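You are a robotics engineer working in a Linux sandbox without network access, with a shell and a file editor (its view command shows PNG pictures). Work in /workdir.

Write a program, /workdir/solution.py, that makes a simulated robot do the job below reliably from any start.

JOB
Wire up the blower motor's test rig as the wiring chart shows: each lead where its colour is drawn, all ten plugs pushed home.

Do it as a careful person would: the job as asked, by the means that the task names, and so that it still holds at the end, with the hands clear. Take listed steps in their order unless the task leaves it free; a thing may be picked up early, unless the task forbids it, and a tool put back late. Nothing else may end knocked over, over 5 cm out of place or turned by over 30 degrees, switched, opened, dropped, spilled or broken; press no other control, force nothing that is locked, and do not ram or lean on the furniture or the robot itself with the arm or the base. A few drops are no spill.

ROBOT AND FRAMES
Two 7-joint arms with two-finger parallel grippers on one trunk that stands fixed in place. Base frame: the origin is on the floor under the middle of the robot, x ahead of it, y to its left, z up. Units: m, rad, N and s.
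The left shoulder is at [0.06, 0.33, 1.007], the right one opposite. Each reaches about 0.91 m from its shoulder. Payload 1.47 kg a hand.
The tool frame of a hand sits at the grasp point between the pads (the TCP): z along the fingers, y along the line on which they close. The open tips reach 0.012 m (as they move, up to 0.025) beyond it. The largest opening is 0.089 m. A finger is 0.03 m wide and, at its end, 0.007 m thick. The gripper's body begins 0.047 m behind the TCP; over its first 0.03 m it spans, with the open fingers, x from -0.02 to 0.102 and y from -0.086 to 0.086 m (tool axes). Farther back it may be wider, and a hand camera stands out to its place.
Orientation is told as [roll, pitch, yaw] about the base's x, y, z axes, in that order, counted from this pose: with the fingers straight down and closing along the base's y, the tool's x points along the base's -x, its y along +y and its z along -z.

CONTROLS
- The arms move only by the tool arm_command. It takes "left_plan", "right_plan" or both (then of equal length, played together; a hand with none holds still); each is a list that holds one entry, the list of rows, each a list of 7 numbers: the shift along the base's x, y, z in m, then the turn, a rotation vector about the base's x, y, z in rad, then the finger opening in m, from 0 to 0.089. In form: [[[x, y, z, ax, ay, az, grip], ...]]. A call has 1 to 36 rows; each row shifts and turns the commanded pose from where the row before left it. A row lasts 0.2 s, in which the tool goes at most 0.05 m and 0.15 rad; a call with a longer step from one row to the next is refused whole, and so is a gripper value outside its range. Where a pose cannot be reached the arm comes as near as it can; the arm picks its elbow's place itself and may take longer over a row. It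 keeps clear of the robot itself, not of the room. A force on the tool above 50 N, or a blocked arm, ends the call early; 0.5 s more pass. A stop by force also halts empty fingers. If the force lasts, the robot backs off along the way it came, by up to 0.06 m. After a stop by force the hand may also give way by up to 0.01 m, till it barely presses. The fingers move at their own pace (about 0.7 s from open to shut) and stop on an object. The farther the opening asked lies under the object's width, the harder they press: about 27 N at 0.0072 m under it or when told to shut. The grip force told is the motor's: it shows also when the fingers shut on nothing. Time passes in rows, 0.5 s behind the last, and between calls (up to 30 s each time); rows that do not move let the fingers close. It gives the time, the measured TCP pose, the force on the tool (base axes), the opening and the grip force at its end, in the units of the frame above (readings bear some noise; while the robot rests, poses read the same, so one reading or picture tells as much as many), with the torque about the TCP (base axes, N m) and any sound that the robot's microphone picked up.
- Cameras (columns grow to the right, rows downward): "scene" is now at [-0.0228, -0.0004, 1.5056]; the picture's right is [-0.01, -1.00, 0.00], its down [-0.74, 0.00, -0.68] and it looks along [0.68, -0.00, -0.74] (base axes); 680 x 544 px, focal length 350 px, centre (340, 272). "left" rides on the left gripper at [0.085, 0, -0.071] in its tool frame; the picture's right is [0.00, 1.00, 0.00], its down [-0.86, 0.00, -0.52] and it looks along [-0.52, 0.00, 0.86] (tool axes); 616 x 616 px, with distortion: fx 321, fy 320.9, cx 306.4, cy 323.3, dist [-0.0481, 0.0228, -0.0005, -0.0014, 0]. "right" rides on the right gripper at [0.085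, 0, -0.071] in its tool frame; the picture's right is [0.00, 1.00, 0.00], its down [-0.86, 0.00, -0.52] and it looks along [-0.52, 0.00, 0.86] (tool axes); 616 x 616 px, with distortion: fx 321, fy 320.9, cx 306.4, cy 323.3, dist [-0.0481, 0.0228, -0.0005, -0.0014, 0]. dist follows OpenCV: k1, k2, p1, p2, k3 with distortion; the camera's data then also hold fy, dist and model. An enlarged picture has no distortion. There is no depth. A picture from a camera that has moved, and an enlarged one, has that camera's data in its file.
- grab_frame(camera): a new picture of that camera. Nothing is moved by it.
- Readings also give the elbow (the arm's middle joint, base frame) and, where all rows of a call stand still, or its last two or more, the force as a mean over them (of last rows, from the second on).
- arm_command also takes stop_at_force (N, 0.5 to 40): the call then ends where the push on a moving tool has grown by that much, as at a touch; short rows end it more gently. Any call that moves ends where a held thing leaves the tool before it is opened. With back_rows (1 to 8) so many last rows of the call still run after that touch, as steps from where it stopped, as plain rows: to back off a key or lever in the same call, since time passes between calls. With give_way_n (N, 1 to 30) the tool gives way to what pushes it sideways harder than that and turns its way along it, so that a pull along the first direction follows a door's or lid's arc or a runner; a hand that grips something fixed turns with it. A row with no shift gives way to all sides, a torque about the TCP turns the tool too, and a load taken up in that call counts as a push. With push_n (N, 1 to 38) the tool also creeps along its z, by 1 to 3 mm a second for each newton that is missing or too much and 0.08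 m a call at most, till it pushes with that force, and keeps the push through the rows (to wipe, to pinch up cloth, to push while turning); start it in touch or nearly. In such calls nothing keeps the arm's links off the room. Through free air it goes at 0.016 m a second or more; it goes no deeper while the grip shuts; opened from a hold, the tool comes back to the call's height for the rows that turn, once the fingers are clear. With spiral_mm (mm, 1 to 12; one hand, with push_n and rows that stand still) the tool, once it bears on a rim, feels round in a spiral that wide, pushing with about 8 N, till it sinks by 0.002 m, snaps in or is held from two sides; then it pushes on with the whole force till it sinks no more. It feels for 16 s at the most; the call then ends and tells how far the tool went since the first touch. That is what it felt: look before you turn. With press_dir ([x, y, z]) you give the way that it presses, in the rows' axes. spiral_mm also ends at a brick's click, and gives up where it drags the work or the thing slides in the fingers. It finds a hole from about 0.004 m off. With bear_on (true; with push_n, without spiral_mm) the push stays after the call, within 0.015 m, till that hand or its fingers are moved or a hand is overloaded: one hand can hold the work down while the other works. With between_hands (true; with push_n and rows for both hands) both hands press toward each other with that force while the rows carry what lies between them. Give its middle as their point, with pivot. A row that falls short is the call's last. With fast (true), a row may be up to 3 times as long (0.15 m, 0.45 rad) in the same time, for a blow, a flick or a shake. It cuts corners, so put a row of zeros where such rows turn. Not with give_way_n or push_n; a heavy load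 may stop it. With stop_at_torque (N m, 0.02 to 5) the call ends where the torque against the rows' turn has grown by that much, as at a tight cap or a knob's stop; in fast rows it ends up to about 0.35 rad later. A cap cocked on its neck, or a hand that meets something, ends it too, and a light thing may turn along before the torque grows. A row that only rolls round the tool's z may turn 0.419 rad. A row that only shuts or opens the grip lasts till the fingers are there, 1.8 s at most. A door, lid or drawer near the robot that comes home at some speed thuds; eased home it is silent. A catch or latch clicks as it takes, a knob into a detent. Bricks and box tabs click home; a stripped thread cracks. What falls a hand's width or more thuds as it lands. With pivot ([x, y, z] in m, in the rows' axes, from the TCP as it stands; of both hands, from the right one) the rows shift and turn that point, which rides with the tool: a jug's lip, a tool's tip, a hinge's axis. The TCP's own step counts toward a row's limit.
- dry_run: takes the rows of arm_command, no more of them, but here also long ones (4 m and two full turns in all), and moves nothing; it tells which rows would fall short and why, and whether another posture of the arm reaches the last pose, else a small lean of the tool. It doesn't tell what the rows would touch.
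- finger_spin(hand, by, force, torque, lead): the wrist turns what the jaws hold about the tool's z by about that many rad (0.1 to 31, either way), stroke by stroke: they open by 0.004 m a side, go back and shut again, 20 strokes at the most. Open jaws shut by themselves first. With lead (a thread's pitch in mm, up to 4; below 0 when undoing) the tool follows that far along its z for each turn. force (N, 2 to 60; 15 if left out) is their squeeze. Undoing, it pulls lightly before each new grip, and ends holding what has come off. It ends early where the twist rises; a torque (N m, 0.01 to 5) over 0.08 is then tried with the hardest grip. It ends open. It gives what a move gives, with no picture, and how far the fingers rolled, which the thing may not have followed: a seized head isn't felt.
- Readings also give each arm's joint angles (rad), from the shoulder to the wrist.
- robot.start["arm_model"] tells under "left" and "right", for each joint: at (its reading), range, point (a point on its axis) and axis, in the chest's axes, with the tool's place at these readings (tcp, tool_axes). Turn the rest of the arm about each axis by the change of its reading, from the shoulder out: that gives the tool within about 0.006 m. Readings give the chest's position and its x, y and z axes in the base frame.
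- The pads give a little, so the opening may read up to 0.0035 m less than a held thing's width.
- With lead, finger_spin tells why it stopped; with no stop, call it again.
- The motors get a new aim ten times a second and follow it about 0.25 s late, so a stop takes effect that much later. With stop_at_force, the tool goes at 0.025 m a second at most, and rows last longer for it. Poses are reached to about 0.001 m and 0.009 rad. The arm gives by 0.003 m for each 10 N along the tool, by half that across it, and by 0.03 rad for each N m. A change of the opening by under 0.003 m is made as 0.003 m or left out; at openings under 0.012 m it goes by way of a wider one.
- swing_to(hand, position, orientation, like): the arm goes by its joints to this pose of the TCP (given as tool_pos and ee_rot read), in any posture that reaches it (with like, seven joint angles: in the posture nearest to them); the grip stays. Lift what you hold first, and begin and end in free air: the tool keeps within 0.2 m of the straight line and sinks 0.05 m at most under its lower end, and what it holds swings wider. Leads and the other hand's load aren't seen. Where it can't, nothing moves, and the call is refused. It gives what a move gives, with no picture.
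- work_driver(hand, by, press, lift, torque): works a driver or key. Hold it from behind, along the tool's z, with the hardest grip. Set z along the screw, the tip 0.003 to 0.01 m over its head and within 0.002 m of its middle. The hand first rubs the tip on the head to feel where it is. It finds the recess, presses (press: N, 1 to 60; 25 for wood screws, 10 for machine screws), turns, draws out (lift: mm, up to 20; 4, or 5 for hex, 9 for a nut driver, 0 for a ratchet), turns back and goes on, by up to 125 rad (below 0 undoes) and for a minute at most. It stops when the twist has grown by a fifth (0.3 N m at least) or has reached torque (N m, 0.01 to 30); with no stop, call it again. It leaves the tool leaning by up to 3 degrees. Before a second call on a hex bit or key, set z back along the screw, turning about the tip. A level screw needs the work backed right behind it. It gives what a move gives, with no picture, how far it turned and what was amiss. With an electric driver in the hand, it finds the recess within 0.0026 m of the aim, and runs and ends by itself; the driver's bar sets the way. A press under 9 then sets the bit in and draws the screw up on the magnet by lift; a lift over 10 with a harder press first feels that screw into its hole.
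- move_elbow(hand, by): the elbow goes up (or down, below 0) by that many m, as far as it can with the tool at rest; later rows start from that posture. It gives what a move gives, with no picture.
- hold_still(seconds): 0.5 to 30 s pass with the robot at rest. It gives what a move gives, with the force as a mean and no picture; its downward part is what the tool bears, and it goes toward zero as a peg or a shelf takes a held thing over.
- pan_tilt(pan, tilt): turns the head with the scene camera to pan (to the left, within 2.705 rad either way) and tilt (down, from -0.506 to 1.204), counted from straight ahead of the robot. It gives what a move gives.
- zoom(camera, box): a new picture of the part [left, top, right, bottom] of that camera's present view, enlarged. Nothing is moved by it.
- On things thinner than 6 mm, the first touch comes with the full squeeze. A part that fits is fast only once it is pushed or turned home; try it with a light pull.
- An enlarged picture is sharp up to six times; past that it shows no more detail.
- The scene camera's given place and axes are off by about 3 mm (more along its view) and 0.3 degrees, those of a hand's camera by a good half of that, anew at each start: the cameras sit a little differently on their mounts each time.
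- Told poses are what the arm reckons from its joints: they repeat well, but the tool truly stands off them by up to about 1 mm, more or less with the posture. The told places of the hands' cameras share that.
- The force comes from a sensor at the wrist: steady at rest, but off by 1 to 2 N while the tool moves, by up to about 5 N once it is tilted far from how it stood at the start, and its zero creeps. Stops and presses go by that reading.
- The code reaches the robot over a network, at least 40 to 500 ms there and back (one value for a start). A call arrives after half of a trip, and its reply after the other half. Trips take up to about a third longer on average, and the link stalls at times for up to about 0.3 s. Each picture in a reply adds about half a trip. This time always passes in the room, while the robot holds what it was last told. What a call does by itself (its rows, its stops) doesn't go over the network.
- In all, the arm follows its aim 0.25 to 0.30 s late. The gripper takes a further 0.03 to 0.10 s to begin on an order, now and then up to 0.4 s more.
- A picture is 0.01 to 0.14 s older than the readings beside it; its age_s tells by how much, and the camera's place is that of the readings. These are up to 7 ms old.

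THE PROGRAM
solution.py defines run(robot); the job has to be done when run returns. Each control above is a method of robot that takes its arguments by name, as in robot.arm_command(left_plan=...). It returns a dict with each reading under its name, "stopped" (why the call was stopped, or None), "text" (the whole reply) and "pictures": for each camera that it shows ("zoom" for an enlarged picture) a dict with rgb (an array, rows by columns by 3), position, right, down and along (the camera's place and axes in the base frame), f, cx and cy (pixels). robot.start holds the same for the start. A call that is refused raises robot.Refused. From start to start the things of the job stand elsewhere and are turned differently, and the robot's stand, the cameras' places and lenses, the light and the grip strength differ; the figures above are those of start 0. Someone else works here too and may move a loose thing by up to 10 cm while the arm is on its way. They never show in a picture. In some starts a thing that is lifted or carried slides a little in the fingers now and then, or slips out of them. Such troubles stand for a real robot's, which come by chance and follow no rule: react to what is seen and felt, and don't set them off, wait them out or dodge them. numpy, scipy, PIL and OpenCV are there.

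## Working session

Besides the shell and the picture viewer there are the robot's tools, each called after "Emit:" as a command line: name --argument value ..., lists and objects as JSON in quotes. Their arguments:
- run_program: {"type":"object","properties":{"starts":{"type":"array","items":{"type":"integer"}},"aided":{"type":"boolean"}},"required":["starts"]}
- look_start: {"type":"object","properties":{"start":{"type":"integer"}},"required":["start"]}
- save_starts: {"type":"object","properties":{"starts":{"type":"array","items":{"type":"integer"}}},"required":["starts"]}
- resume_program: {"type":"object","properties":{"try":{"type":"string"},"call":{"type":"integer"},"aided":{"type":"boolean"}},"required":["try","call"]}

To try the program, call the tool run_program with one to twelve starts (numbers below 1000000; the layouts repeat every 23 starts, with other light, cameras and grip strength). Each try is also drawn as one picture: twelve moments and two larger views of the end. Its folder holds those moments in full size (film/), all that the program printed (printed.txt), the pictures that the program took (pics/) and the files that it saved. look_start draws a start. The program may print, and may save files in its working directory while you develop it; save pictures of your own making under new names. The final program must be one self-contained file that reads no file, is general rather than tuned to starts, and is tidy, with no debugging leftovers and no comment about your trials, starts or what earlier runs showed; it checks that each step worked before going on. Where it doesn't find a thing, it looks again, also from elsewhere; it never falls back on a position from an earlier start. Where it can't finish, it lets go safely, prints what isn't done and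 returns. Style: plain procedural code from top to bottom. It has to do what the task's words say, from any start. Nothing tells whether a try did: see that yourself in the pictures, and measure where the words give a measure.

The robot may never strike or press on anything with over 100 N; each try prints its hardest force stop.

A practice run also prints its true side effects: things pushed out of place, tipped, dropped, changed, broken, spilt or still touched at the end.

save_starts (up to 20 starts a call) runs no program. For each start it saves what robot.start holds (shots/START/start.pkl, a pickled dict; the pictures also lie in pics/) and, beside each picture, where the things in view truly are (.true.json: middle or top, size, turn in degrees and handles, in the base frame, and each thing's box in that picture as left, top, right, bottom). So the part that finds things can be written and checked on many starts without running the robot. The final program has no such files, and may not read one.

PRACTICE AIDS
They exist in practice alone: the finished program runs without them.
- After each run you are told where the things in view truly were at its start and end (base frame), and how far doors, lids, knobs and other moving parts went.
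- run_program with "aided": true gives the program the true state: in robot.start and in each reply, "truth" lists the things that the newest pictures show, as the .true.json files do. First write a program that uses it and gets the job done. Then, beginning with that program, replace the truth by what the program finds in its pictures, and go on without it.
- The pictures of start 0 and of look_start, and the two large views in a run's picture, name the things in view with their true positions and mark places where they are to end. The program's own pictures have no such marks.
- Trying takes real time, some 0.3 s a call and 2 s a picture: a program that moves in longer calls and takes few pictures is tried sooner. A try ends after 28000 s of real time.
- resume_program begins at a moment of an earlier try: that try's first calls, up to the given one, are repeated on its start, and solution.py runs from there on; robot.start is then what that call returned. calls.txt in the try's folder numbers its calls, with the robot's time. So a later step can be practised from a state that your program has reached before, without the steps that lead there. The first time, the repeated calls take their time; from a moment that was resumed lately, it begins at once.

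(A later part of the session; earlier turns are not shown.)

```bash
cd /workdir && ls && ls src && cat src/a_head.py src/b_see.py
```

```text
base.py
geo.py
kin.py
mk.py
mont.py
pics
runs
shots
solution.py
src
start0
t1.py
t10.py
t2.py
t3.py
t4.py
t5.py
t6.py
t7.py
t8.py
t9.py
v
a_head.py
b2_plug.py
b_see.py
c_move.py
x_collect.py
"""Wires the blower motor's test rig: each lead goes into the two sockets that the chart draws in its colour."""
import cv2
import numpy as np
from scipy.optimize import least_squares, minimize
from scipy.spatial.transform import Rotation

HANDS = ("left", "right")
SIDE = {"left": 1.0, "right": -1.0}
COLOURS = ("red", "yellow", "green", "blue", "black")
BARE, UNSEEN = 5, 6                      # picture labels besides the indices of COLOURS
X, Y, Z = np.eye(3)
DEG = np.pi / 180

# Sizes of the things, in m. A plug's place is the middle of its body.
BENCH_HEIGHT = 0.72                      # only for the first look; the rig then gives the true height
SOCKET_HEIGHT = 0.045
SOCKET_ROW = np.array([box * 0.135 + side * 0.027 for box in (2, 1, 0, -1, -2) for side in (1, -1)])
RIG_HALF_WIDTH, BOX_HEIGHT, BOX_DEPTH = 0.328, 0.10, 0.11
WORK_HALF_WIDTH = 0.63                   # of the part of the bench that is watched
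BODY_HALF_LENGTH, BODY_HALF_WIDTH, PIN_LENGTH = 0.015, 0.006, 0.017


# ---------------------------------------------------------------- geometry

def turn(axis, angle):
    return Rotation.from_rotvec(np.asarray(axis) * angle).as_matrix()


def attitude(yaw=0.0, pitch=0.0, roll=0.0):
    """Tool axes (columns) for a roll, pitch and yaw as the robot tells them."""
    return Rotation.from_euler("xyz", [roll, pitch, yaw]).as_matrix() @ np.diag([-1.0, 1.0, -1.0])


def heading(yaw):
    return np.array([np.cos(yaw), np.sin(yaw), 0.0])


def wrap(angle):
    return (angle + np.pi) % (2 * np.pi) - np.pi


def lattice(xs, ys, zs):
    return np.stack(np.meshgrid(xs, ys, zs, indexing="ij"), -1).squeeze()


def project(picture, points):
    """Pixel places of points of the base frame."""
    rel = np.asarray(points, float) - picture["position"]
    depth = np.maximum(rel @ picture["along"], 1e-3)
    x, y = rel @ picture["right"] / depth, rel @ picture["down"] / depth
    if picture.get("dist") is not None:
        k1, k2, p1, p2, k3 = picture["dist"]
        r2 = np.minimum(x * x + y * y, 4.0)
        gain = 1 + r2 * (k1 + r2 * (k2 + r2 * k3))
        x, y = (x * gain + 2 * p1 * x * y + p2 * (r2 + 2 * x * x),
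                y * gain + p1 * (r2 + 2 * y * y) + 2 * p2 * x * y)
    return np.stack([picture["cx"] + picture["f"] * x, picture["cy"] + picture.get("fy", picture["f"]) * y], -1)


def resample(picture, points):
    """The picture's colours at a grid of points, and which of them it shows."""
    uv = project(picture, points).astype(np.float32)
    height, width = picture["rgb"].shape[:2]
    shown = (uv[..., 0] > 1) & (uv[..., 0] < width - 2) & (uv[..., 1] > 1) & (uv[..., 1] < height - 2)
    return cv2.remap(picture["rgb"].astype(np.float32), uv[..., 0], uv[..., 1], cv2.INTER_LINEAR), shown


def disc(diameter):
    return cv2.getStructuringElement(cv2.MORPH_ELLIPSE, (diameter, diameter))


def blobs(mask, least):
    """The connected parts of a mask with at least so many pixels, the largest first."""
    count, index, stats, _ = cv2.connectedComponentsWithStats(mask.astype(np.uint8))
    order = sorted(range(1, count), key=lambda k: -stats[k, cv2.CC_STAT_AREA])
    return [index == k for k in order if stats[k, cv2.CC_STAT_AREA] >= least]


def opened(mask, diameter):
    return cv2.morphologyEx(mask.astype(np.uint8), cv2.MORPH_OPEN, disc(diameter)) > 0


# ---------------------------------------------------------------- seeing the bench

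def hue_labels(tint):
    """Index in COLOURS of each pixel of a white-balanced picture; BARE where it has no clear hue."""
    hue, saturation, value = cv2.split(cv2.cvtColor(tint.astype(np.float32), cv2.COLOR_RGB2HSV))
    vivid = (saturation > 0.26) & (saturation * value > 0.15)
    labels = np.full(hue.shape, BARE, np.uint8)
    for index, (middle, reach) in enumerate(((355, 25), (50, 25), (132, 38), (220, 32))):
        labels[vivid & (np.abs((hue - middle + 180) % 360 - 180) < reach)] = index
    return labels


def plan_view(picture, corner, size, cell, rig, lowest_row=None):
    """The picture laid flat on the bench, with a colour label for each cell."""
    corner = np.array([corner[0], corner[1], rig["bench"]])
    points = corner + lattice(np.arange(0, size[0], cell), np.arange(0, size[1], cell), [0.0])
    rgb, usable = resample(picture, points)
    eye = np.asarray(picture["position"], float)
    view = {"eye": eye, "corner": corner, "cell": cell}
    if lowest_row is not None:
        usable &= project(picture, points)[..., 1] < lowest_row
    if "origin" in rig:
        local, local_eye = to_rig(rig, points), to_rig(rig, eye)
        share = np.clip(local[..., 0] / np.maximum(local[..., 0] - local_eye[0], 1e-3), 0, 1)
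        across_face = local[..., 1] + share * (local_eye[1] - local[..., 1])
        behind = np.minimum(np.abs(across_face), np.abs(local[..., 1])) < RIG_HALF_WIDTH + 0.008
        usable &= ~(behind & (local[..., 0] > -0.005))
        usable &= (local[..., 0] > -rig["apron"]) & (np.abs(local[..., 1]) < WORK_HALF_WIDTH)
    white = np.median(rgb[usable], 0) if usable.any() else np.ones(3)
    tint = cv2.GaussianBlur(rgb / np.maximum(white, 1.0).astype(np.float32), (0, 0), 0.7)
    labels = hue_labels(tint)
    grey = tint.mean(-1)
    span = int(0.026 / cell) | 1
    ground = cv2.morphologyEx(np.where(labels == BARE, grey, 0), cv2.MORPH_CLOSE, np.ones((span, span)))
    shade = grey / np.maximum(cv2.blur(ground, (span // 2, span // 2)), 0.2)
    coloured = cv2.dilate(np.uint8(labels != BARE), disc(int(0.003 / cell) | 1)) > 0
    labels[(shade < 0.62) & ~coloured] = COLOURS.index("black")
    labels[~usable] = UNSEEN
    return dict(view, labels=labels, tint=tint)


def cells_of(view, points):
    """Where points at any height appear in a plan view, as (row, column)."""
    points = np.asarray(points, float)
    eye = view["eye"]
    stretch = (view["corner"][2] - eye[2]) / (points[..., 2:] - eye[2])
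    return (eye[:2] + (points[..., :2] - eye[:2]) * stretch - view["corner"][:2]) / view["cell"]


def point_of(view, cell, height):
    """The point so high over the bench that appears at a cell of a plan view."""
    flat = view["corner"] + np.array([cell[0], cell[1], 0.0]) * view["cell"]
    return flat + (view["eye"] - flat) * height / (view["eye"][2] - flat[2])


def labels_at(view, points):
    cells = np.round(cells_of(view, points)).astype(int)
    limit = np.array(view["labels"].shape) - 1
    kept = np.clip(cells, 0, limit)
    return np.where((kept == cells).all(-1), view["labels"][kept[..., 0], kept[..., 1]], UNSEEN)


def to_rig(rig, points):
    """Base frame to the rig's: origin on the bench under the middle of the socket row, x into the boxes."""
    return (np.asarray(points, float) - rig["origin"]) @ turn(Z, rig["yaw"])


def from_rig(rig, points):
    return rig["origin"] + np.asarray(points, float) @ turn(Z, rig["yaw"]).T


def socket_place(rig, socket):
    return from_rig(rig, [0.0, SOCKET_ROW[socket], SOCKET_HEIGHT])


def find_rig(view):
    """Rough place of the rig, from the foot of the yellow ammeter in its middle, and the bench's depth before it."""
    cell = view["cell"]
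    for meter in blobs(opened(view["labels"] == COLOURS.index("yellow"), int(0.025 / cell)), 0.004 / cell ** 2):
        rows, columns = np.nonzero(meter)
        foot = columns[rows < rows.min() + 0.02 / cell]
        if abs(np.ptp(foot) * cell - 0.117) > 0.015:
            continue
        middle = (foot.min() + foot.max()) / 2
        face = rows[np.abs(columns - middle) < 0.03 / cell].min()
        strip = np.median(view["tint"][:face, int(middle - 0.2 / cell):int(middle + 0.2 / cell)], axis=1)
        off_bench = np.nonzero((np.ptp(strip, axis=-1) > 0.16 * strip.max(-1))[:int(face - 0.18 / cell)])[0]
        edge = off_bench.max() if len(off_bench) else 0
        origin = point_of(view, (face, middle), 0.0)
        return {"origin": origin, "yaw": 0.0, "bench": origin[2], "apron": (face - edge) * cell - 0.004}
    return None


def read_chart(picture):
    """The colours of the chart's ten terminal dots from left to right, or None."""
    rgb = cv2.GaussianBlur(picture["rgb"].astype(np.float32), (0, 0), 0.8)
    tint = rgb / np.maximum(cv2.morphologyEx(rgb, cv2.MORPH_CLOSE, np.ones((27, 27))), 1.0)
    for size in (7, 9, 11, 5):
        _, _, stats, centres = cv2.connectedComponentsWithStats(np.uint8(opened(tint.min(-1) < 0.6, size)))
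        width, height = stats[:, cv2.CC_STAT_WIDTH], stats[:, cv2.CC_STAT_HEIGHT]
        spots = np.round(centres[(width < 3 * size) & (np.abs(width - height) < 0.5 * width)]).astype(int)
        spots = spots[np.argsort(spots[:, 0])]
        for row in spots[:, 1]:
            dots = spots[np.abs(spots[:, 1] - row) < size]
            inks = tint[None, dots[:, 1], dots[:, 0]]
            chart = ["black" if ink.max() < 0.45 else (*COLOURS, None)[label]
                     for ink, label in zip(inks[0], hue_labels(inks)[0])]
            if len(chart) == len(SOCKET_ROW) and all(chart.count(colour) == 2 for colour in COLOURS):
                return chart
    return None


def ring_centre(picture, rig, socket, reach):
    """Pixel place of a socket: the spot near its expected place about which the box's face is most nearly round."""
    cell, radius = 0.0005, 22
    steps = np.arange(-int(reach / cell) - radius, int(reach / cell) + radius + 1)
    middle = np.array([0.0, SOCKET_ROW[socket], SOCKET_HEIGHT])
    patch, shown = resample(picture, from_rig(rig, middle + lattice([0.0], steps * cell, steps * cell)))
    if not shown.all():
        return None
    span = np.arange(-radius, radius + 1)
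    band = np.hypot(*np.meshgrid(span, span)) // 1.5
    inside = np.float32(band < radius // 1.5)
    overall = (cv2.filter2D(patch, -1, inside) ** 2).sum(-1) / inside.sum()
    total = cv2.filter2D((patch ** 2).sum(-1), -1, inside) - overall
    round_part = sum((cv2.filter2D(patch, -1, np.float32(band == k)) ** 2).sum(-1) / (band == k).sum()
                     for k in range(int(radius // 1.5))) - overall
    score = (round_part / np.maximum(total, 1.0))[radius:-radius, radius:-radius]
    i, j = np.unravel_index(np.argmax(score[1:-1, 1:-1]), (len(score) - 2,) * 2)
    near = score[i:i + 3, j:j + 3]
    if near[1, 1] < 0.6 or near[1, 1] < near.max():
        return None
    offset = [0.0] + [k + 1 + radius + steps[0] + 0.5 * (a - c) / min(a - 2 * b + c, -1e-6)
                      for k, (a, b, c) in ((i, near[:, 1]), (j, near[1]))]
    return project(picture, from_rig(rig, middle + cell * np.array(offset)))


def fit_rig(pictures, rig):
    """The rig's place as one hand's camera sees it, from the sockets in several pictures, or None."""
    for reach in (0.014, 0.005):
        sightings = [(picture, socket, ring_centre(picture, rig, socket, reach))
                     for picture in pictures for socket in range(len(SOCKET_ROW))
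                     if abs(socket_place(rig, socket)[1] - picture["position"][1]) < 0.175]
        sightings = [sighting for sighting in sightings if sighting[2] is not None]
        if len(sightings) < 8:
            return None

        def misses(pose):
            trial = {"origin": pose[:3], "yaw": pose[3]}
            return np.concatenate([project(picture, socket_place(trial, socket)) - seen
                                   for picture, socket, seen in sightings])

        fit = least_squares(misses, [*rig["origin"], rig["yaw"]], loss="soft_l1", f_scale=0.5, x_scale=0.001)
        rig = dict(rig, origin=fit.x[:3], yaw=fit.x[3], bench=fit.x[2], misses=fit.fun)
    return rig if np.median(np.abs(fit.fun)) < 1.0 else None


def loose_plugs(view):
    """The plugs that lie on the bench: thick spots of a lead, pointing away from their cable."""
    cell, found = view["cell"], []
    for index, colour in enumerate(COLOURS):
        own = view["labels"] == index
        joined = cv2.morphologyEx(own.astype(np.uint8), cv2.MORPH_CLOSE, disc(int(0.006 / cell) | 1))
        for body in blobs(opened(joined, int(0.011 / cell) | 1), 1.6e-4 / cell ** 2):
            cells = np.argwhere(body)
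            middle = cells.mean(0)
            around = np.argwhere(own & ~(cv2.dilate(body.astype(np.uint8), disc(3)) > 0)) - middle
            distance = np.linalg.norm(around, axis=1) * cell
            stub = around[(distance > 0.017) & (distance < 0.034)]
            if len(stub) * cell ** 2 < 2e-5 or len(cells) * cell ** 2 > 1e-3:
                continue
            tail = stub.mean(0)
            found.append({"colour": colour, "place": point_of(view, middle, BODY_HALF_WIDTH), "pitch": 0.0,
                          "yaw": np.arctan2(-tail[1], -tail[0]), "area": len(cells) * cell ** 2})
    return found
```

```bash
cd /workdir && cat src/b2_plug.py src/c_move.py src/x_collect.py
```

```text
# ---------------------------------------------------------------- seeing a plug from near by

def plug_axes(yaw, pitch=0.0, roll=0.0):
    """Columns: the way the pin points, the plug's left, its up. Pitch lifts the pin."""
    return turn(Z, yaw) @ turn(Y, -pitch) @ turn(X, roll)


def plug_outline(view, place, yaw, pitch, bloat):
    """Corner points, in a plan view's cells, of a plug's rounded body and of the sleeve behind it."""
    signs = lattice([-1, 1], [-1, 1], [-1, 1]).reshape(-1, 1, 3)
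    half = np.array([BODY_HALF_LENGTH, BODY_HALF_WIDTH, BODY_HALF_WIDTH]) + bloat
    body = (signs * (half - 0.001 * (1 - np.eye(3)))).reshape(-1, 3)
    ring = np.stack([np.zeros(8), np.cos(np.arange(8) * np.pi / 4), np.sin(np.arange(8) * np.pi / 4)], -1)
    sleeve = np.concatenate([ring * (0.0042 + bloat) - X * 0.015, ring * (0.0027 + bloat) - X * 0.025])
    axes = plug_axes(yaw, pitch)
    return [cells_of(view, place + part @ axes.T) for part in (body, sleeve)]


def paint(parts, corner, size):
    canvas = np.zeros((size, size), np.uint8)
    for part in parts:
        cv2.fillConvexPoly(canvas, cv2.convexHull(np.int32((part - corner)[:, ::-1] * 16)), 1, shift=4)
    return canvas


def fit_plug(views, plug):
    """Fits a plug's pose to its colour in several plan views. Adds how well it fits and how much of it is covered."""
    own, size, patches = COLOURS.index(plug["colour"]), 200, []
    for view in views:
        corner = np.round(cells_of(view, plug["place"])).astype(int) - size // 2
        padded = np.pad(view["labels"], size, constant_values=UNSEEN)
        start = np.clip(corner + size, 0, np.array(padded.shape) - size)
        labels = padded[start[0]:start[0] + size, start[1]:start[1] + size]
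        weight = cv2.GaussianBlur(np.float32(labels == own) - np.float32(labels == BARE), (0, 0), 1.2)
        patches.append((view, corner, labels, weight))
    bench = views[0]["corner"][2]
    unit = np.array([0.001, 0.001, 0.001, 3 * DEG, 3 * DEG, 0.0003])
    ray = np.mean([view["eye"] for view in views], 0) - plug["place"]

    def pose(values):
        x, y, rise, yaw, pitch, bloat = values * unit
        return plug["place"] + np.array([x, y, 0.0]) + ray * rise / ray[2], plug["yaw"] + yaw, pitch, bloat

    def cost(values):
        place, yaw, pitch, bloat = pose(values)
        sunk = max(0.0, bench + BODY_HALF_WIDTH + BODY_HALF_LENGTH * abs(np.sin(pitch)) - place[2] - 0.001)
        score = sum((paint(plug_outline(view, place, yaw, pitch, bloat), corner, size) * weight).sum()
                    for view, corner, _, weight in patches)
        return -score / len(views) + 20 * (sunk / 0.001) ** 2 + values[4] ** 2 + 5 * max(0.0, abs(values[5]) - 2) ** 2

    values = np.zeros(6)
    for spread in (3.0, 1.5):
        simplex = values + spread * np.vstack([np.zeros(6), np.eye(6)])
        values = minimize(cost, values, method="Nelder-Mead",
                          options={"initial_simplex": simplex, "xatol": 0.1, "fatol": 1.0, "maxfev": 300}).x
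    place, yaw, pitch, _ = pose(values)
    shares = []
    for view, corner, labels, _ in patches:
        inside = labels[paint(plug_outline(view, place, yaw, pitch, -0.001), corner, size) > 0]
        shares.append(np.bincount(inside, minlength=UNSEEN + 1) / max(1, len(inside)))
    shares = np.array(shares)
    return dict(plug, place=place, yaw=wrap(yaw), pitch=pitch, seen=shares[:, own].mean(), bare=shares[:, BARE].max(),
                covered=np.median(shares[:, :BARE].sum(1) - shares[:, own]))


def run_length(share):
    """How many of the first entries of a profile are high, if it is taken as one step from 1 to 0."""
    return int(np.argmax(np.cumsum(np.r_[0.0, share - 0.5])))


def measure_hold(picture, colour, hold):
    """Where the plug sits between the fingers, from an enlarged picture of the hand's own camera, or None.

    The rows of the body's two ends and of the pin's tip give its place and pitch in the plane of the fingers.
    """
    tcp, axes = picture["tool"]
    marks = np.array([[0.0144, 0, 0.0056], [-0.0146, 0, -0.0053], [0.0310, 0, 0.0012]])

    def mark_pixels(change, side=0.0):
        frame = hold["turn"].T @ turn(Y, -change[2])
        return project(picture, tcp + (hold["offset"] + [change[0], side, change[1]] + marks @ frame.T) @ axes.T)

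    (column, front), (_, rear), _ = np.round(mark_pixels(np.zeros(3))).astype(int)
    per_mm = abs(mark_pixels(np.zeros(3), 0.001)[0, 0] - mark_pixels(np.zeros(3))[0, 0])
    rgb = cv2.GaussianBlur(picture["rgb"].astype(np.float32), (0, 0), 1.2)
    tint = rgb / np.maximum(np.median(rgb[:40], (0, 1)), 1.0)
    labels, grey = hue_labels(tint), tint.mean(-1)
    own = (labels == BARE) & (grey < 0.55) if colour == "black" else labels == COLOURS.index(colour)
    middle, half = (front + rear) // 2, int(9 * per_mm)
    if not 0 < middle < len(rgb) - 20 * per_mm or not 14 * per_mm < column < rgb.shape[1] - 14 * per_mm:
        return None
    lower = np.minimum(grey[middle:], 0.7)
    columns = np.arange(column - int(4.5 * per_mm), column + int(4.5 * per_mm))
    column = min(columns, key=lambda c: np.abs(lower[:, c - half:c] - lower[:, c + half:c:-1]).mean())

    def strip(near, far, side):
        return column + side * np.arange(int(near * per_mm), int(far * per_mm))

    front = middle + run_length(own[middle:, np.r_[strip(2.6, 4.0, 1), strip(2.6, 4.0, -1)]].mean(1)) - 0.5
    rear = middle - min(run_length(own[middle::-1, strip(4.1, 4.9, side)].mean(1)) for side in (1, -1)) + 0.5
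    beyond = tint[int(front + 0.5 * per_mm):int(front + 10 * per_mm)]
    if len(beyond) < 5 * per_mm:
        return None
    sides = [beyond[:, strip(2.3, 3.0, side)].mean(1, keepdims=True) for side in (-1, 1)]
    across = np.arange(-int(1.9 * per_mm), int(1.9 * per_mm) + 1)
    pin = beyond[:, column + across] - (sides[0] + sides[1]) / 2
    sample = pin[:int(per_mm)].mean(0)
    likeness = np.clip((pin * sample).sum((1, 2)) / max((sample ** 2).sum(), 1e-6), 0, 1)
    length = run_length(likeness)
    tip = int(front + 0.5 * per_mm) + length - 0.5
    if np.abs(likeness - (np.arange(len(likeness)) < length)).mean() > 0.2 or length < 1.5 * per_mm:
        return None

    def misses(change):
        front_miss, rear_miss, tip_miss = mark_pixels(change)[:, 1] - [front, rear, tip]
        return np.r_[front_miss / 1.5, rear_miss / 1.5, (tip_miss - front_miss) / 2.5,
                     change / [0.004, 0.002, 8 * DEG]]

    fit = least_squares(misses, np.zeros(3), x_scale=[0.001, 0.001, 0.05])
    if fit.cost > 12:
        return None
    side = (column - mark_pixels(fit.x)[0, 0]) / per_mm * 0.001
    return dict(hold, offset=hold["offset"] + [fit.x[0], side, fit.x[1]], turn=turn(Y, fit.x[2]) @ hold["turn"],
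                rows=(front, rear, tip, column), cost=fit.cost)


# ---------------------------------------------------------------- moving

def call(job, control, **arguments):
    """Uses one of the robot's controls and keeps its readings and what was heard."""
    reply = getattr(job["robot"], control)(**arguments)
    job["now"].update(reply)
    job["sounds"] += str(reply.get("heard", ""))
    return reply


def pose_of(job, hand):
    roll, pitch, yaw = job["now"][hand + "_ee_rot"]
    return np.array(job["now"][hand + "_tool_pos"]), attitude(yaw, pitch, roll)


def rows_through(start, poses, grip, step, twist):
    rows = []
    for (place, axes), (next_place, next_axes) in zip([start, *poses], poses):
        shift, spin = next_place - place, Rotation.from_matrix(next_axes @ axes.T).as_rotvec()
        count = max(1, int(np.ceil(max(np.linalg.norm(shift) / step, np.linalg.norm(spin) / twist))))
        rows += [[*map(float, shift / count), *map(float, spin / count), float(grip)]] * count
    return rows


def move(job, hand, poses, grip, step=0.045, guard=None):
    """Takes the tool through the poses; True if it came to the last one."""
    rows = rows_through(pose_of(job, hand), poses, grip, step, 0.13)
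    options = {"stop_at_force": guard} if guard else {}
    for first in range(0, len(rows), 36):
        if call(job, "arm_command", **{hand + "_plan": [rows[first:first + 36]]}, **options)["stopped"]:
            return False
    place, axes = pose_of(job, hand)
    askew = Rotation.from_matrix(axes @ poses[-1][1].T).magnitude()
    return np.linalg.norm(place - poses[-1][0]) < 0.005 and askew < 4 * DEG


def set_grip(job, hand, grip):
    call(job, "arm_command", **{hand + "_plan": [[[0.0] * 6 + [float(grip)]]]})
    return job["now"][hand + "_finger_gap"]


def look(job, camera):
    return call(job, "grab_frame", camera=camera)["pictures"][camera]


def zoom_on(job, camera, picture, points):
    """An enlarged picture of the part of a camera's view that holds the points."""
    uv = project(picture, points)
    size = picture["rgb"].shape[1::-1]
    box = [*np.clip(uv.min(0), 0, size), *np.clip(uv.max(0), 0, size)]
    return call(job, "zoom", camera=camera, box=[float(value) for value in box])["pictures"]["zoom"]


def park(job, hand):
    """Swings the arm out of the head camera's view, into the posture in which it works."""
    place = np.array([0.34, SIDE[hand] * 0.58, 0.98])
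    if np.linalg.norm(pose_of(job, hand)[0] - place) > 0.01:
        call(job, "swing_to", hand=hand, position=place.tolist(), orientation=[0.0, 0.0, SIDE[hand] * 0.6],
             like=[-1.6, 0.6, 1.6, 2.2, -0.6, 1.3, -2.3])

import pickle
def run(robot):
    job={"robot":robot,"now":dict(robot.start),"sounds":""}
    for h in HANDS: park(job,h)
    call(job,"pan_tilt",pan=0.0,tilt=0.76)
    sc=look(job,"scene"); D={'scene':sc}
    P=[zoom_on(job,"scene",sc,lattice([0.47,0.75],ys,[0.72]).reshape(-1,3)) for ys in ([-0.70,0.03],[-0.03,0.72])]
    D['tiles']=P; D['truth']=robot.start.get('truth')
    vs=[plan_view(p,(0.40,-0.8),(0.45,1.6),0.001,{'bench':0.72}) for p in P]
    v=dict(vs[0]); b=vs[1]; take=(v['labels']==UNSEEN)
    v['labels']=np.where(take,b['labels'],v['labels']); v['tint']=np.where(take[...,None],b['tint'],v['tint'])
    rig=find_rig(v); D['rig']=rig
    D['chart']=zoom_on(job,"scene",sc,from_rig(rig,lattice([0.2],[-0.36,0.36],[0.15,0.45]).reshape(-1,3)))
    if abs(rig['origin'][1]+0.09)<0.003:
      with open('dry.txt','w') as f:
        for y in (0.2,0.1,0.0):
            for yaw in (-40,-50,-60,-70,-80):
                poses=[(np.array([0.6,y,0.86]),attitude(yaw*DEG,-12*DEG)),(np.array([0.6,y,0.748]),attitude(yaw*DEG,-12*DEG))]
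                r=robot.dry_run(left_plan=[rows_through(pose_of(job,'left'),poses,0.03,4,4)])
                print(y,yaw,{k:v for k,v in r.items() if k not in('truth','text')},file=f)
        print(r['text'],file=f)
        for x,z,yaw in ((0.665,0.787,0),(0.64,0.748,90),(0.56,0.748,90)):
            for y in (-0.03,-0.06,-0.09,-0.12,-0.15):
                poses=[(np.array([x,y,0.86]),attitude(yaw*DEG,-12*DEG)),(np.array([x,y,z]),attitude(yaw*DEG,-12*DEG))]
                r=robot.dry_run(left_plan=[rows_through(pose_of(job,'left'),poses,0.03,4,4)])
                print(x,y,yaw,{k:v for k,v in r.items() if k not in('truth','text')},file=f)
    for h in HANDS:
        D[h]=[]
        for y in np.linspace(rig['origin'][1]+SIDE[h]*0.26,-SIDE[h]*0.03,4):
            ok=move(job,h,[(np.array([rig['origin'][0]-0.055,y,0.885]),attitude(0,-12*DEG))],0.089)
            if not ok: print('short',h,y)
            D[h].append(look(job,h))
        park(job,h)
    pickle.dump(D,open('data.pkl','wb'))
```

View /workdir/start0/pics/000_scene.png

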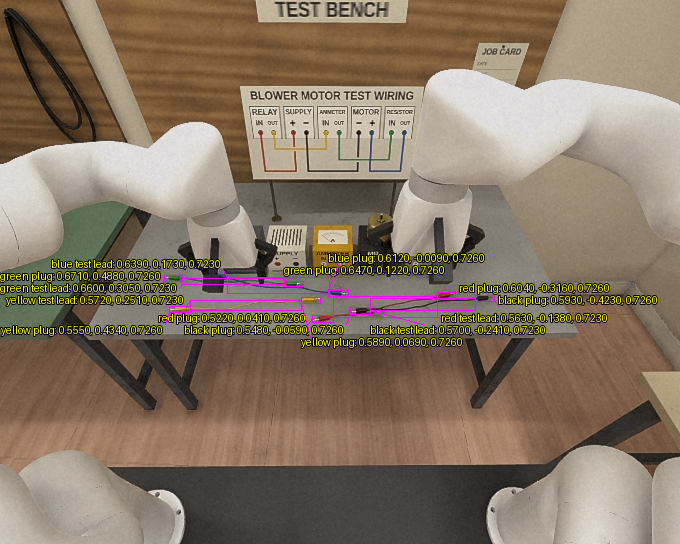

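```bash
cd /workdir && ls runs && ls runs/008_* | head -30 && cat base.py && cat kin.py && cat mk.py
```

```text
003_start0
004_start0
005_start0
006_start0
007_start0
008_start0
009_start1
009_start15
009_start17
009_start22
009_start4
009_start5
010_start23
010_start24
010_start25
010_start26
010_start27
010_start28
010_start29
010_start30
010_start31
010_start32
010_start33
010_start34
calls.txt
film
film.png
pics
printed.txt
solution.py
import numpy as np, cv2, pickle, time
from scipy.spatial.transform import Rotation as Rot
R0=np.diag([-1.,1.,-1.])
S={}
def upd(r):
    for k,v in r.items():
        if k!='pictures': S[k]=v
    return r
def pose(h):
    return np.array(S[h+'_tool_pos']), Rot.from_euler('xyz',S[h+'_ee_rot']).as_matrix()@R0
def ori(yaw=0,pitch=0,roll=0):
    return Rot.from_euler('xyz',[roll,pitch,yaw]).as_matrix()@R0
def rows_to(p0,Ra,p1,Rb,g,step=0.04,turn=0.13,n=None):
    rv=Rot.from_matrix(Rb@Ra.T).as_rotvec(); d=np.array(p1)-p0
    if n is None: n=max(1,int(np.ceil(max(np.linalg.norm(d)/step,np.linalg.norm(rv)/turn))))
    return [[*map(float,d/n),*map(float,rv/n),g] for _ in range(n)]
def move(robot,h,p,R,g,step=0.04,**kw):
    p0,Ra=pose(h)
    rows=rows_to(p0,Ra,p,R,g,step)
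    for i in range(0,len(rows),36):
        r=upd(robot.arm_command(**{h+'_plan':[rows[i:i+36]]},**kw))
    return r
def keep(name,pic):
    pickle.dump(pic,open(name+'.pkl','wb')); cv2.imwrite(name+'.png',pic['rgb'][...,::-1])
def show(tag,h,r=None):
    print(tag,S['clock'],S[h+'_tool_pos'],S[h+'_ee_rot'],'F',S[h+'_contact_force'],'T',S[h+'_ft_torque'],'g',S[h+'_finger_gap'],S[h+'_finger_force'],'q',S[h+'_joint angles'],S['stopped'],
      {k:v for k,v in (r or {}).items() if not any(k.endswith(e) for e in ('pos','rot','force','torque','gap','angles','elbow','text','truth','clock','pictures','stopped','axes','position','tilt','z of'))})
def eul(R): return [float(v) for v in Rot.from_matrix(R@R0.T).as_euler('xyz')]
def tplug(col,near):
    L=[t for t in S['truth'] if t['name']==col+' plug']
    return min(L,key=lambda t:np.linalg.norm(np.array(t['centre'])-near))
def tp(col,h):
    p,R=pose(h); t=tplug(col,p)
    return f"c={t['centre']} yaw={t['yaw']} tilt={t['tilt']} intool={np.round(R.T@(np.array(t['centre'])-p),4)}"
def proj(pic,P):
    d=np.asarray(P,float)-pic['position']; z=d@pic['along']
    return np.stack([pic['cx']+pic['f']*(d@pic['right'])/z,pic['cy']+pic['f']*(d@pic['down'])/z],-1)
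def zbox(pic,P):
    uv=proj(pic,P); H,W=pic['rgb'].shape[:2]
    lo=np.clip(uv.min(0),0,[W,H]); hi=np.clip(uv.max(0),0,[W,H])
    return [float(lo[0]),float(lo[1]),float(hi[0]),float(hi[1])]
def keept(name,pic):
    pic=dict(pic); pic['truth']=S.get('truth'); pic['state']={k:v for k,v in S.items() if k.endswith(('pos','rot','gap'))}
    pickle.dump(pic,open(name+'.pkl','wb'))
import numpy as np,pickle
from scipy.spatial.transform import Rotation as Rot
from scipy.optimize import least_squares
R0=np.diag([-1.,1.,-1.])
def ori(yaw=0,pitch=0,roll=0):
    return Rot.from_euler('xyz',[roll,pitch,yaw]).as_matrix()@R0
st=pickle.load(open('/workdir/shots/0/start.pkl','rb'))
AM=st['arm_model']; CH=np.array(st['chest position'])
def rot(a,t):
    K=np.array([[0,-a[2],a[1]],[a[2],0,-a[0]],[-a[1],a[0],0]]); return np.eye(3)+np.sin(t)*K+(1-np.cos(t))*K@K
def fk(h,q):
    m=AM[h]; R=np.eye(3); t=np.zeros(3); pts=[]; axs=[]
    for i in range(7):
        a=np.array(m['axis'][i]); a=a/np.linalg.norm(a); p=np.array(m['point'][i])
        pts.append(R@p+t+CH); axs.append(R@a)
        Q=rot(a,q[i]-m['at'][i]); t=t+R@(p-Q@p); R=R@Q
    return R@np.array(m['tcp'])+t+CH, R@np.array(m['tool_axes']).T, np.array(pts), np.array(axs)
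def ik(h,p,R,q0,margin=0.05,it=60):
    rg=np.array(AM[h]['range']); lo=rg[:,0]+margin; hi=rg[:,1]-margin
    q=np.clip(np.array(q0,float),lo,hi)
    for _ in range(it):
        pp,RR,pts,axs=fk(h,q)
        e=np.r_[p-pp,0.3*Rot.from_matrix(R@RR.T).as_rotvec()]
        if np.linalg.norm(e)<2e-4: break
        J=np.vstack([np.cross(axs,pp-pts).T,0.3*axs.T]); free=np.ones(7,bool)
        for k in range(3):
            Jf=J*free; dq=Jf.T@np.linalg.solve(Jf@Jf.T+2e-4*np.eye(6),e)
            bad=((q<=lo)&(dq<0))|((q>=hi)&(dq>0))
            if not bad.any(): break
            free&=~bad
        dq*=min(1,0.3/max(1e-9,abs(dq).max())); q=np.clip(q+dq,lo,hi)
    return q,np.linalg.norm(e)
if __name__=='__main__':
    np.set_printoptions(precision=2,suppress=True,linewidth=200)
    print(fk('left',[2.676,-0.578,-2.199,1.963,-1.049,0.672,-2.03])[:2])
    for th in (0,10,20):
      for roll in (0,-15):
        print('tilt',th,'roll',roll)
        for y in np.arange(-0.2,0.46,0.08):
            out=[]
            for x in (0.66,0.70):
                q,e=ik('left',np.array([x,y,0.785]),ori(0,-np.radians(th),np.radians(roll)),[1.5,-0.5,-1.5,2,-0.6,1,-2.5])
                out.append(f'{e*1000:5.1f} {q}')
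            print(f'{y:.2f}',*out)
import pickle,sys,cv2,numpy as np
out=sys.argv[1]; cols=int(sys.argv[2]); H=int(sys.argv[3]); ims=[]
for f in sys.argv[4:]:
    im=pickle.load(open(f,'rb'))['rgb'][...,::-1] if f.endswith('pkl') else cv2.imread(f)
    im=cv2.resize(im,(int(im.shape[1]*H/im.shape[0]),H),interpolation=cv2.INTER_AREA if H<im.shape[0] else cv2.INTER_CUBIC); ims.append(im)
W=max(i.shape[1] for i in ims); rows=(len(ims)+cols-1)//cols
M=np.zeros((rows*H,cols*W,3),np.uint8)
for k,im in enumerate(ims): M[k//cols*H:(k//cols+1)*H,k%cols*W:k%cols*W+im.shape[1]]=im
cv2.imwrite(out,M)
```

```bash
cd /workdir && find . -name "*.py" -path "*runs*" | head; cat t10.py; nproc; ls shots | head -40
```

```text
./runs/010_start25/solution.py
./runs/010_start32/solution.py
./runs/010_start30/solution.py
./runs/008_start0/solution.py
./runs/010_start28/solution.py
./runs/010_start34/solution.py
./runs/010_start27/solution.py
./runs/003_start0/solution.py
./runs/006_start0/solution.py
./runs/009_start1/solution.py
for f in ('a_head','b_see','b2_plug'): exec(open(f'src/{f}.py').read())
import pickle,time
np.set_printoptions(precision=1,suppress=True,linewidth=200)
RIG={1:-0.09,4:-0.09,5:0.01,15:0.01,17:0.01,22:0.11}
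for k in RIG:
  rig={'origin':np.array([0.69,RIG[k],0.72]),'yaw':0,'bench':0.72,'apron':0.21}
  for h in HANDS:
    P=[pickle.load(open(f'runs/009_start{k}/{nm}_{h}.pkl','rb')) for nm in ('top','hover')]
    tcp=np.array(P[1]['state'][h+'_tool_pos'])
    t=min([t for t in P[1]['truth'] if t['name'].endswith('plug')],key=lambda t:np.linalg.norm(t['centre']-tcp))
    col=t['name'].split()[0]; yaw=(t['yaw']+90)*DEG; c=np.array(t['centre'])-heading(yaw)*0.0085
    t0=time.time()
    V=[plan_view(p,c[:2]-0.12,(0.24,0.24),0.0005,rig,352) for p in P]
    q=min([q for q in loose_plugs(V[0]) if q['colour']==col],key=lambda q:np.linalg.norm(q['place']-c))
    f=fit_plug(V,q)
    s=f"{k} {h[0]} {col[:3]} blob{(q['place']-c)*1e3} fit{(f['place']-c)*1e3} yaw{wrap(f['yaw']-yaw)/DEG:.1f} p{f['pitch']/DEG:.1f} {f['seen']:.2f} {f['bare']:.2f} {f['covered']:.2f} {time.time()-t0:.1f}s"
    for i in (0,1):
        p=pickle.load(open(f'runs/009_start{k}/hand_{h}{i}.pkl','rb'))
        r,pt,y=p['state'][h+'_ee_rot']; p['tool']=(np.array(p['state'][h+'_tool_pos']),attitude(y,pt,r))
        t=min([t for t in p['truth'] if t['name'].endswith('plug')],key=lambda t:np.linalg.norm(t['centre']-p['tool'][0]))
        Rp=plug_axes((t['yaw']+90)*DEG,(t['tilt']-90)*DEG); c=t['centre']-Rp[:,0]*0.0085
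        off=p['tool'][1].T@(c-p['tool'][0])
        m=measure_hold(p,col,{'offset':np.array([-0.0045,0,0.0245]),'turn':attitude(0,-12*DEG)})
        if m is None: s+=' | None'; continue
        ax=p['tool'][1]@m['turn'].T
        s+=f" | {(m['offset']-off)*1e3} dp{np.arcsin(ax[2,0])/DEG-(t['tilt']-90):.1f} c{m['cost']:.1f}"
    print(s)
2
0
1
10
11
12
13
14
15
16
17
18
19
2
20
21
22
3
4
5
6
7
8
9
```

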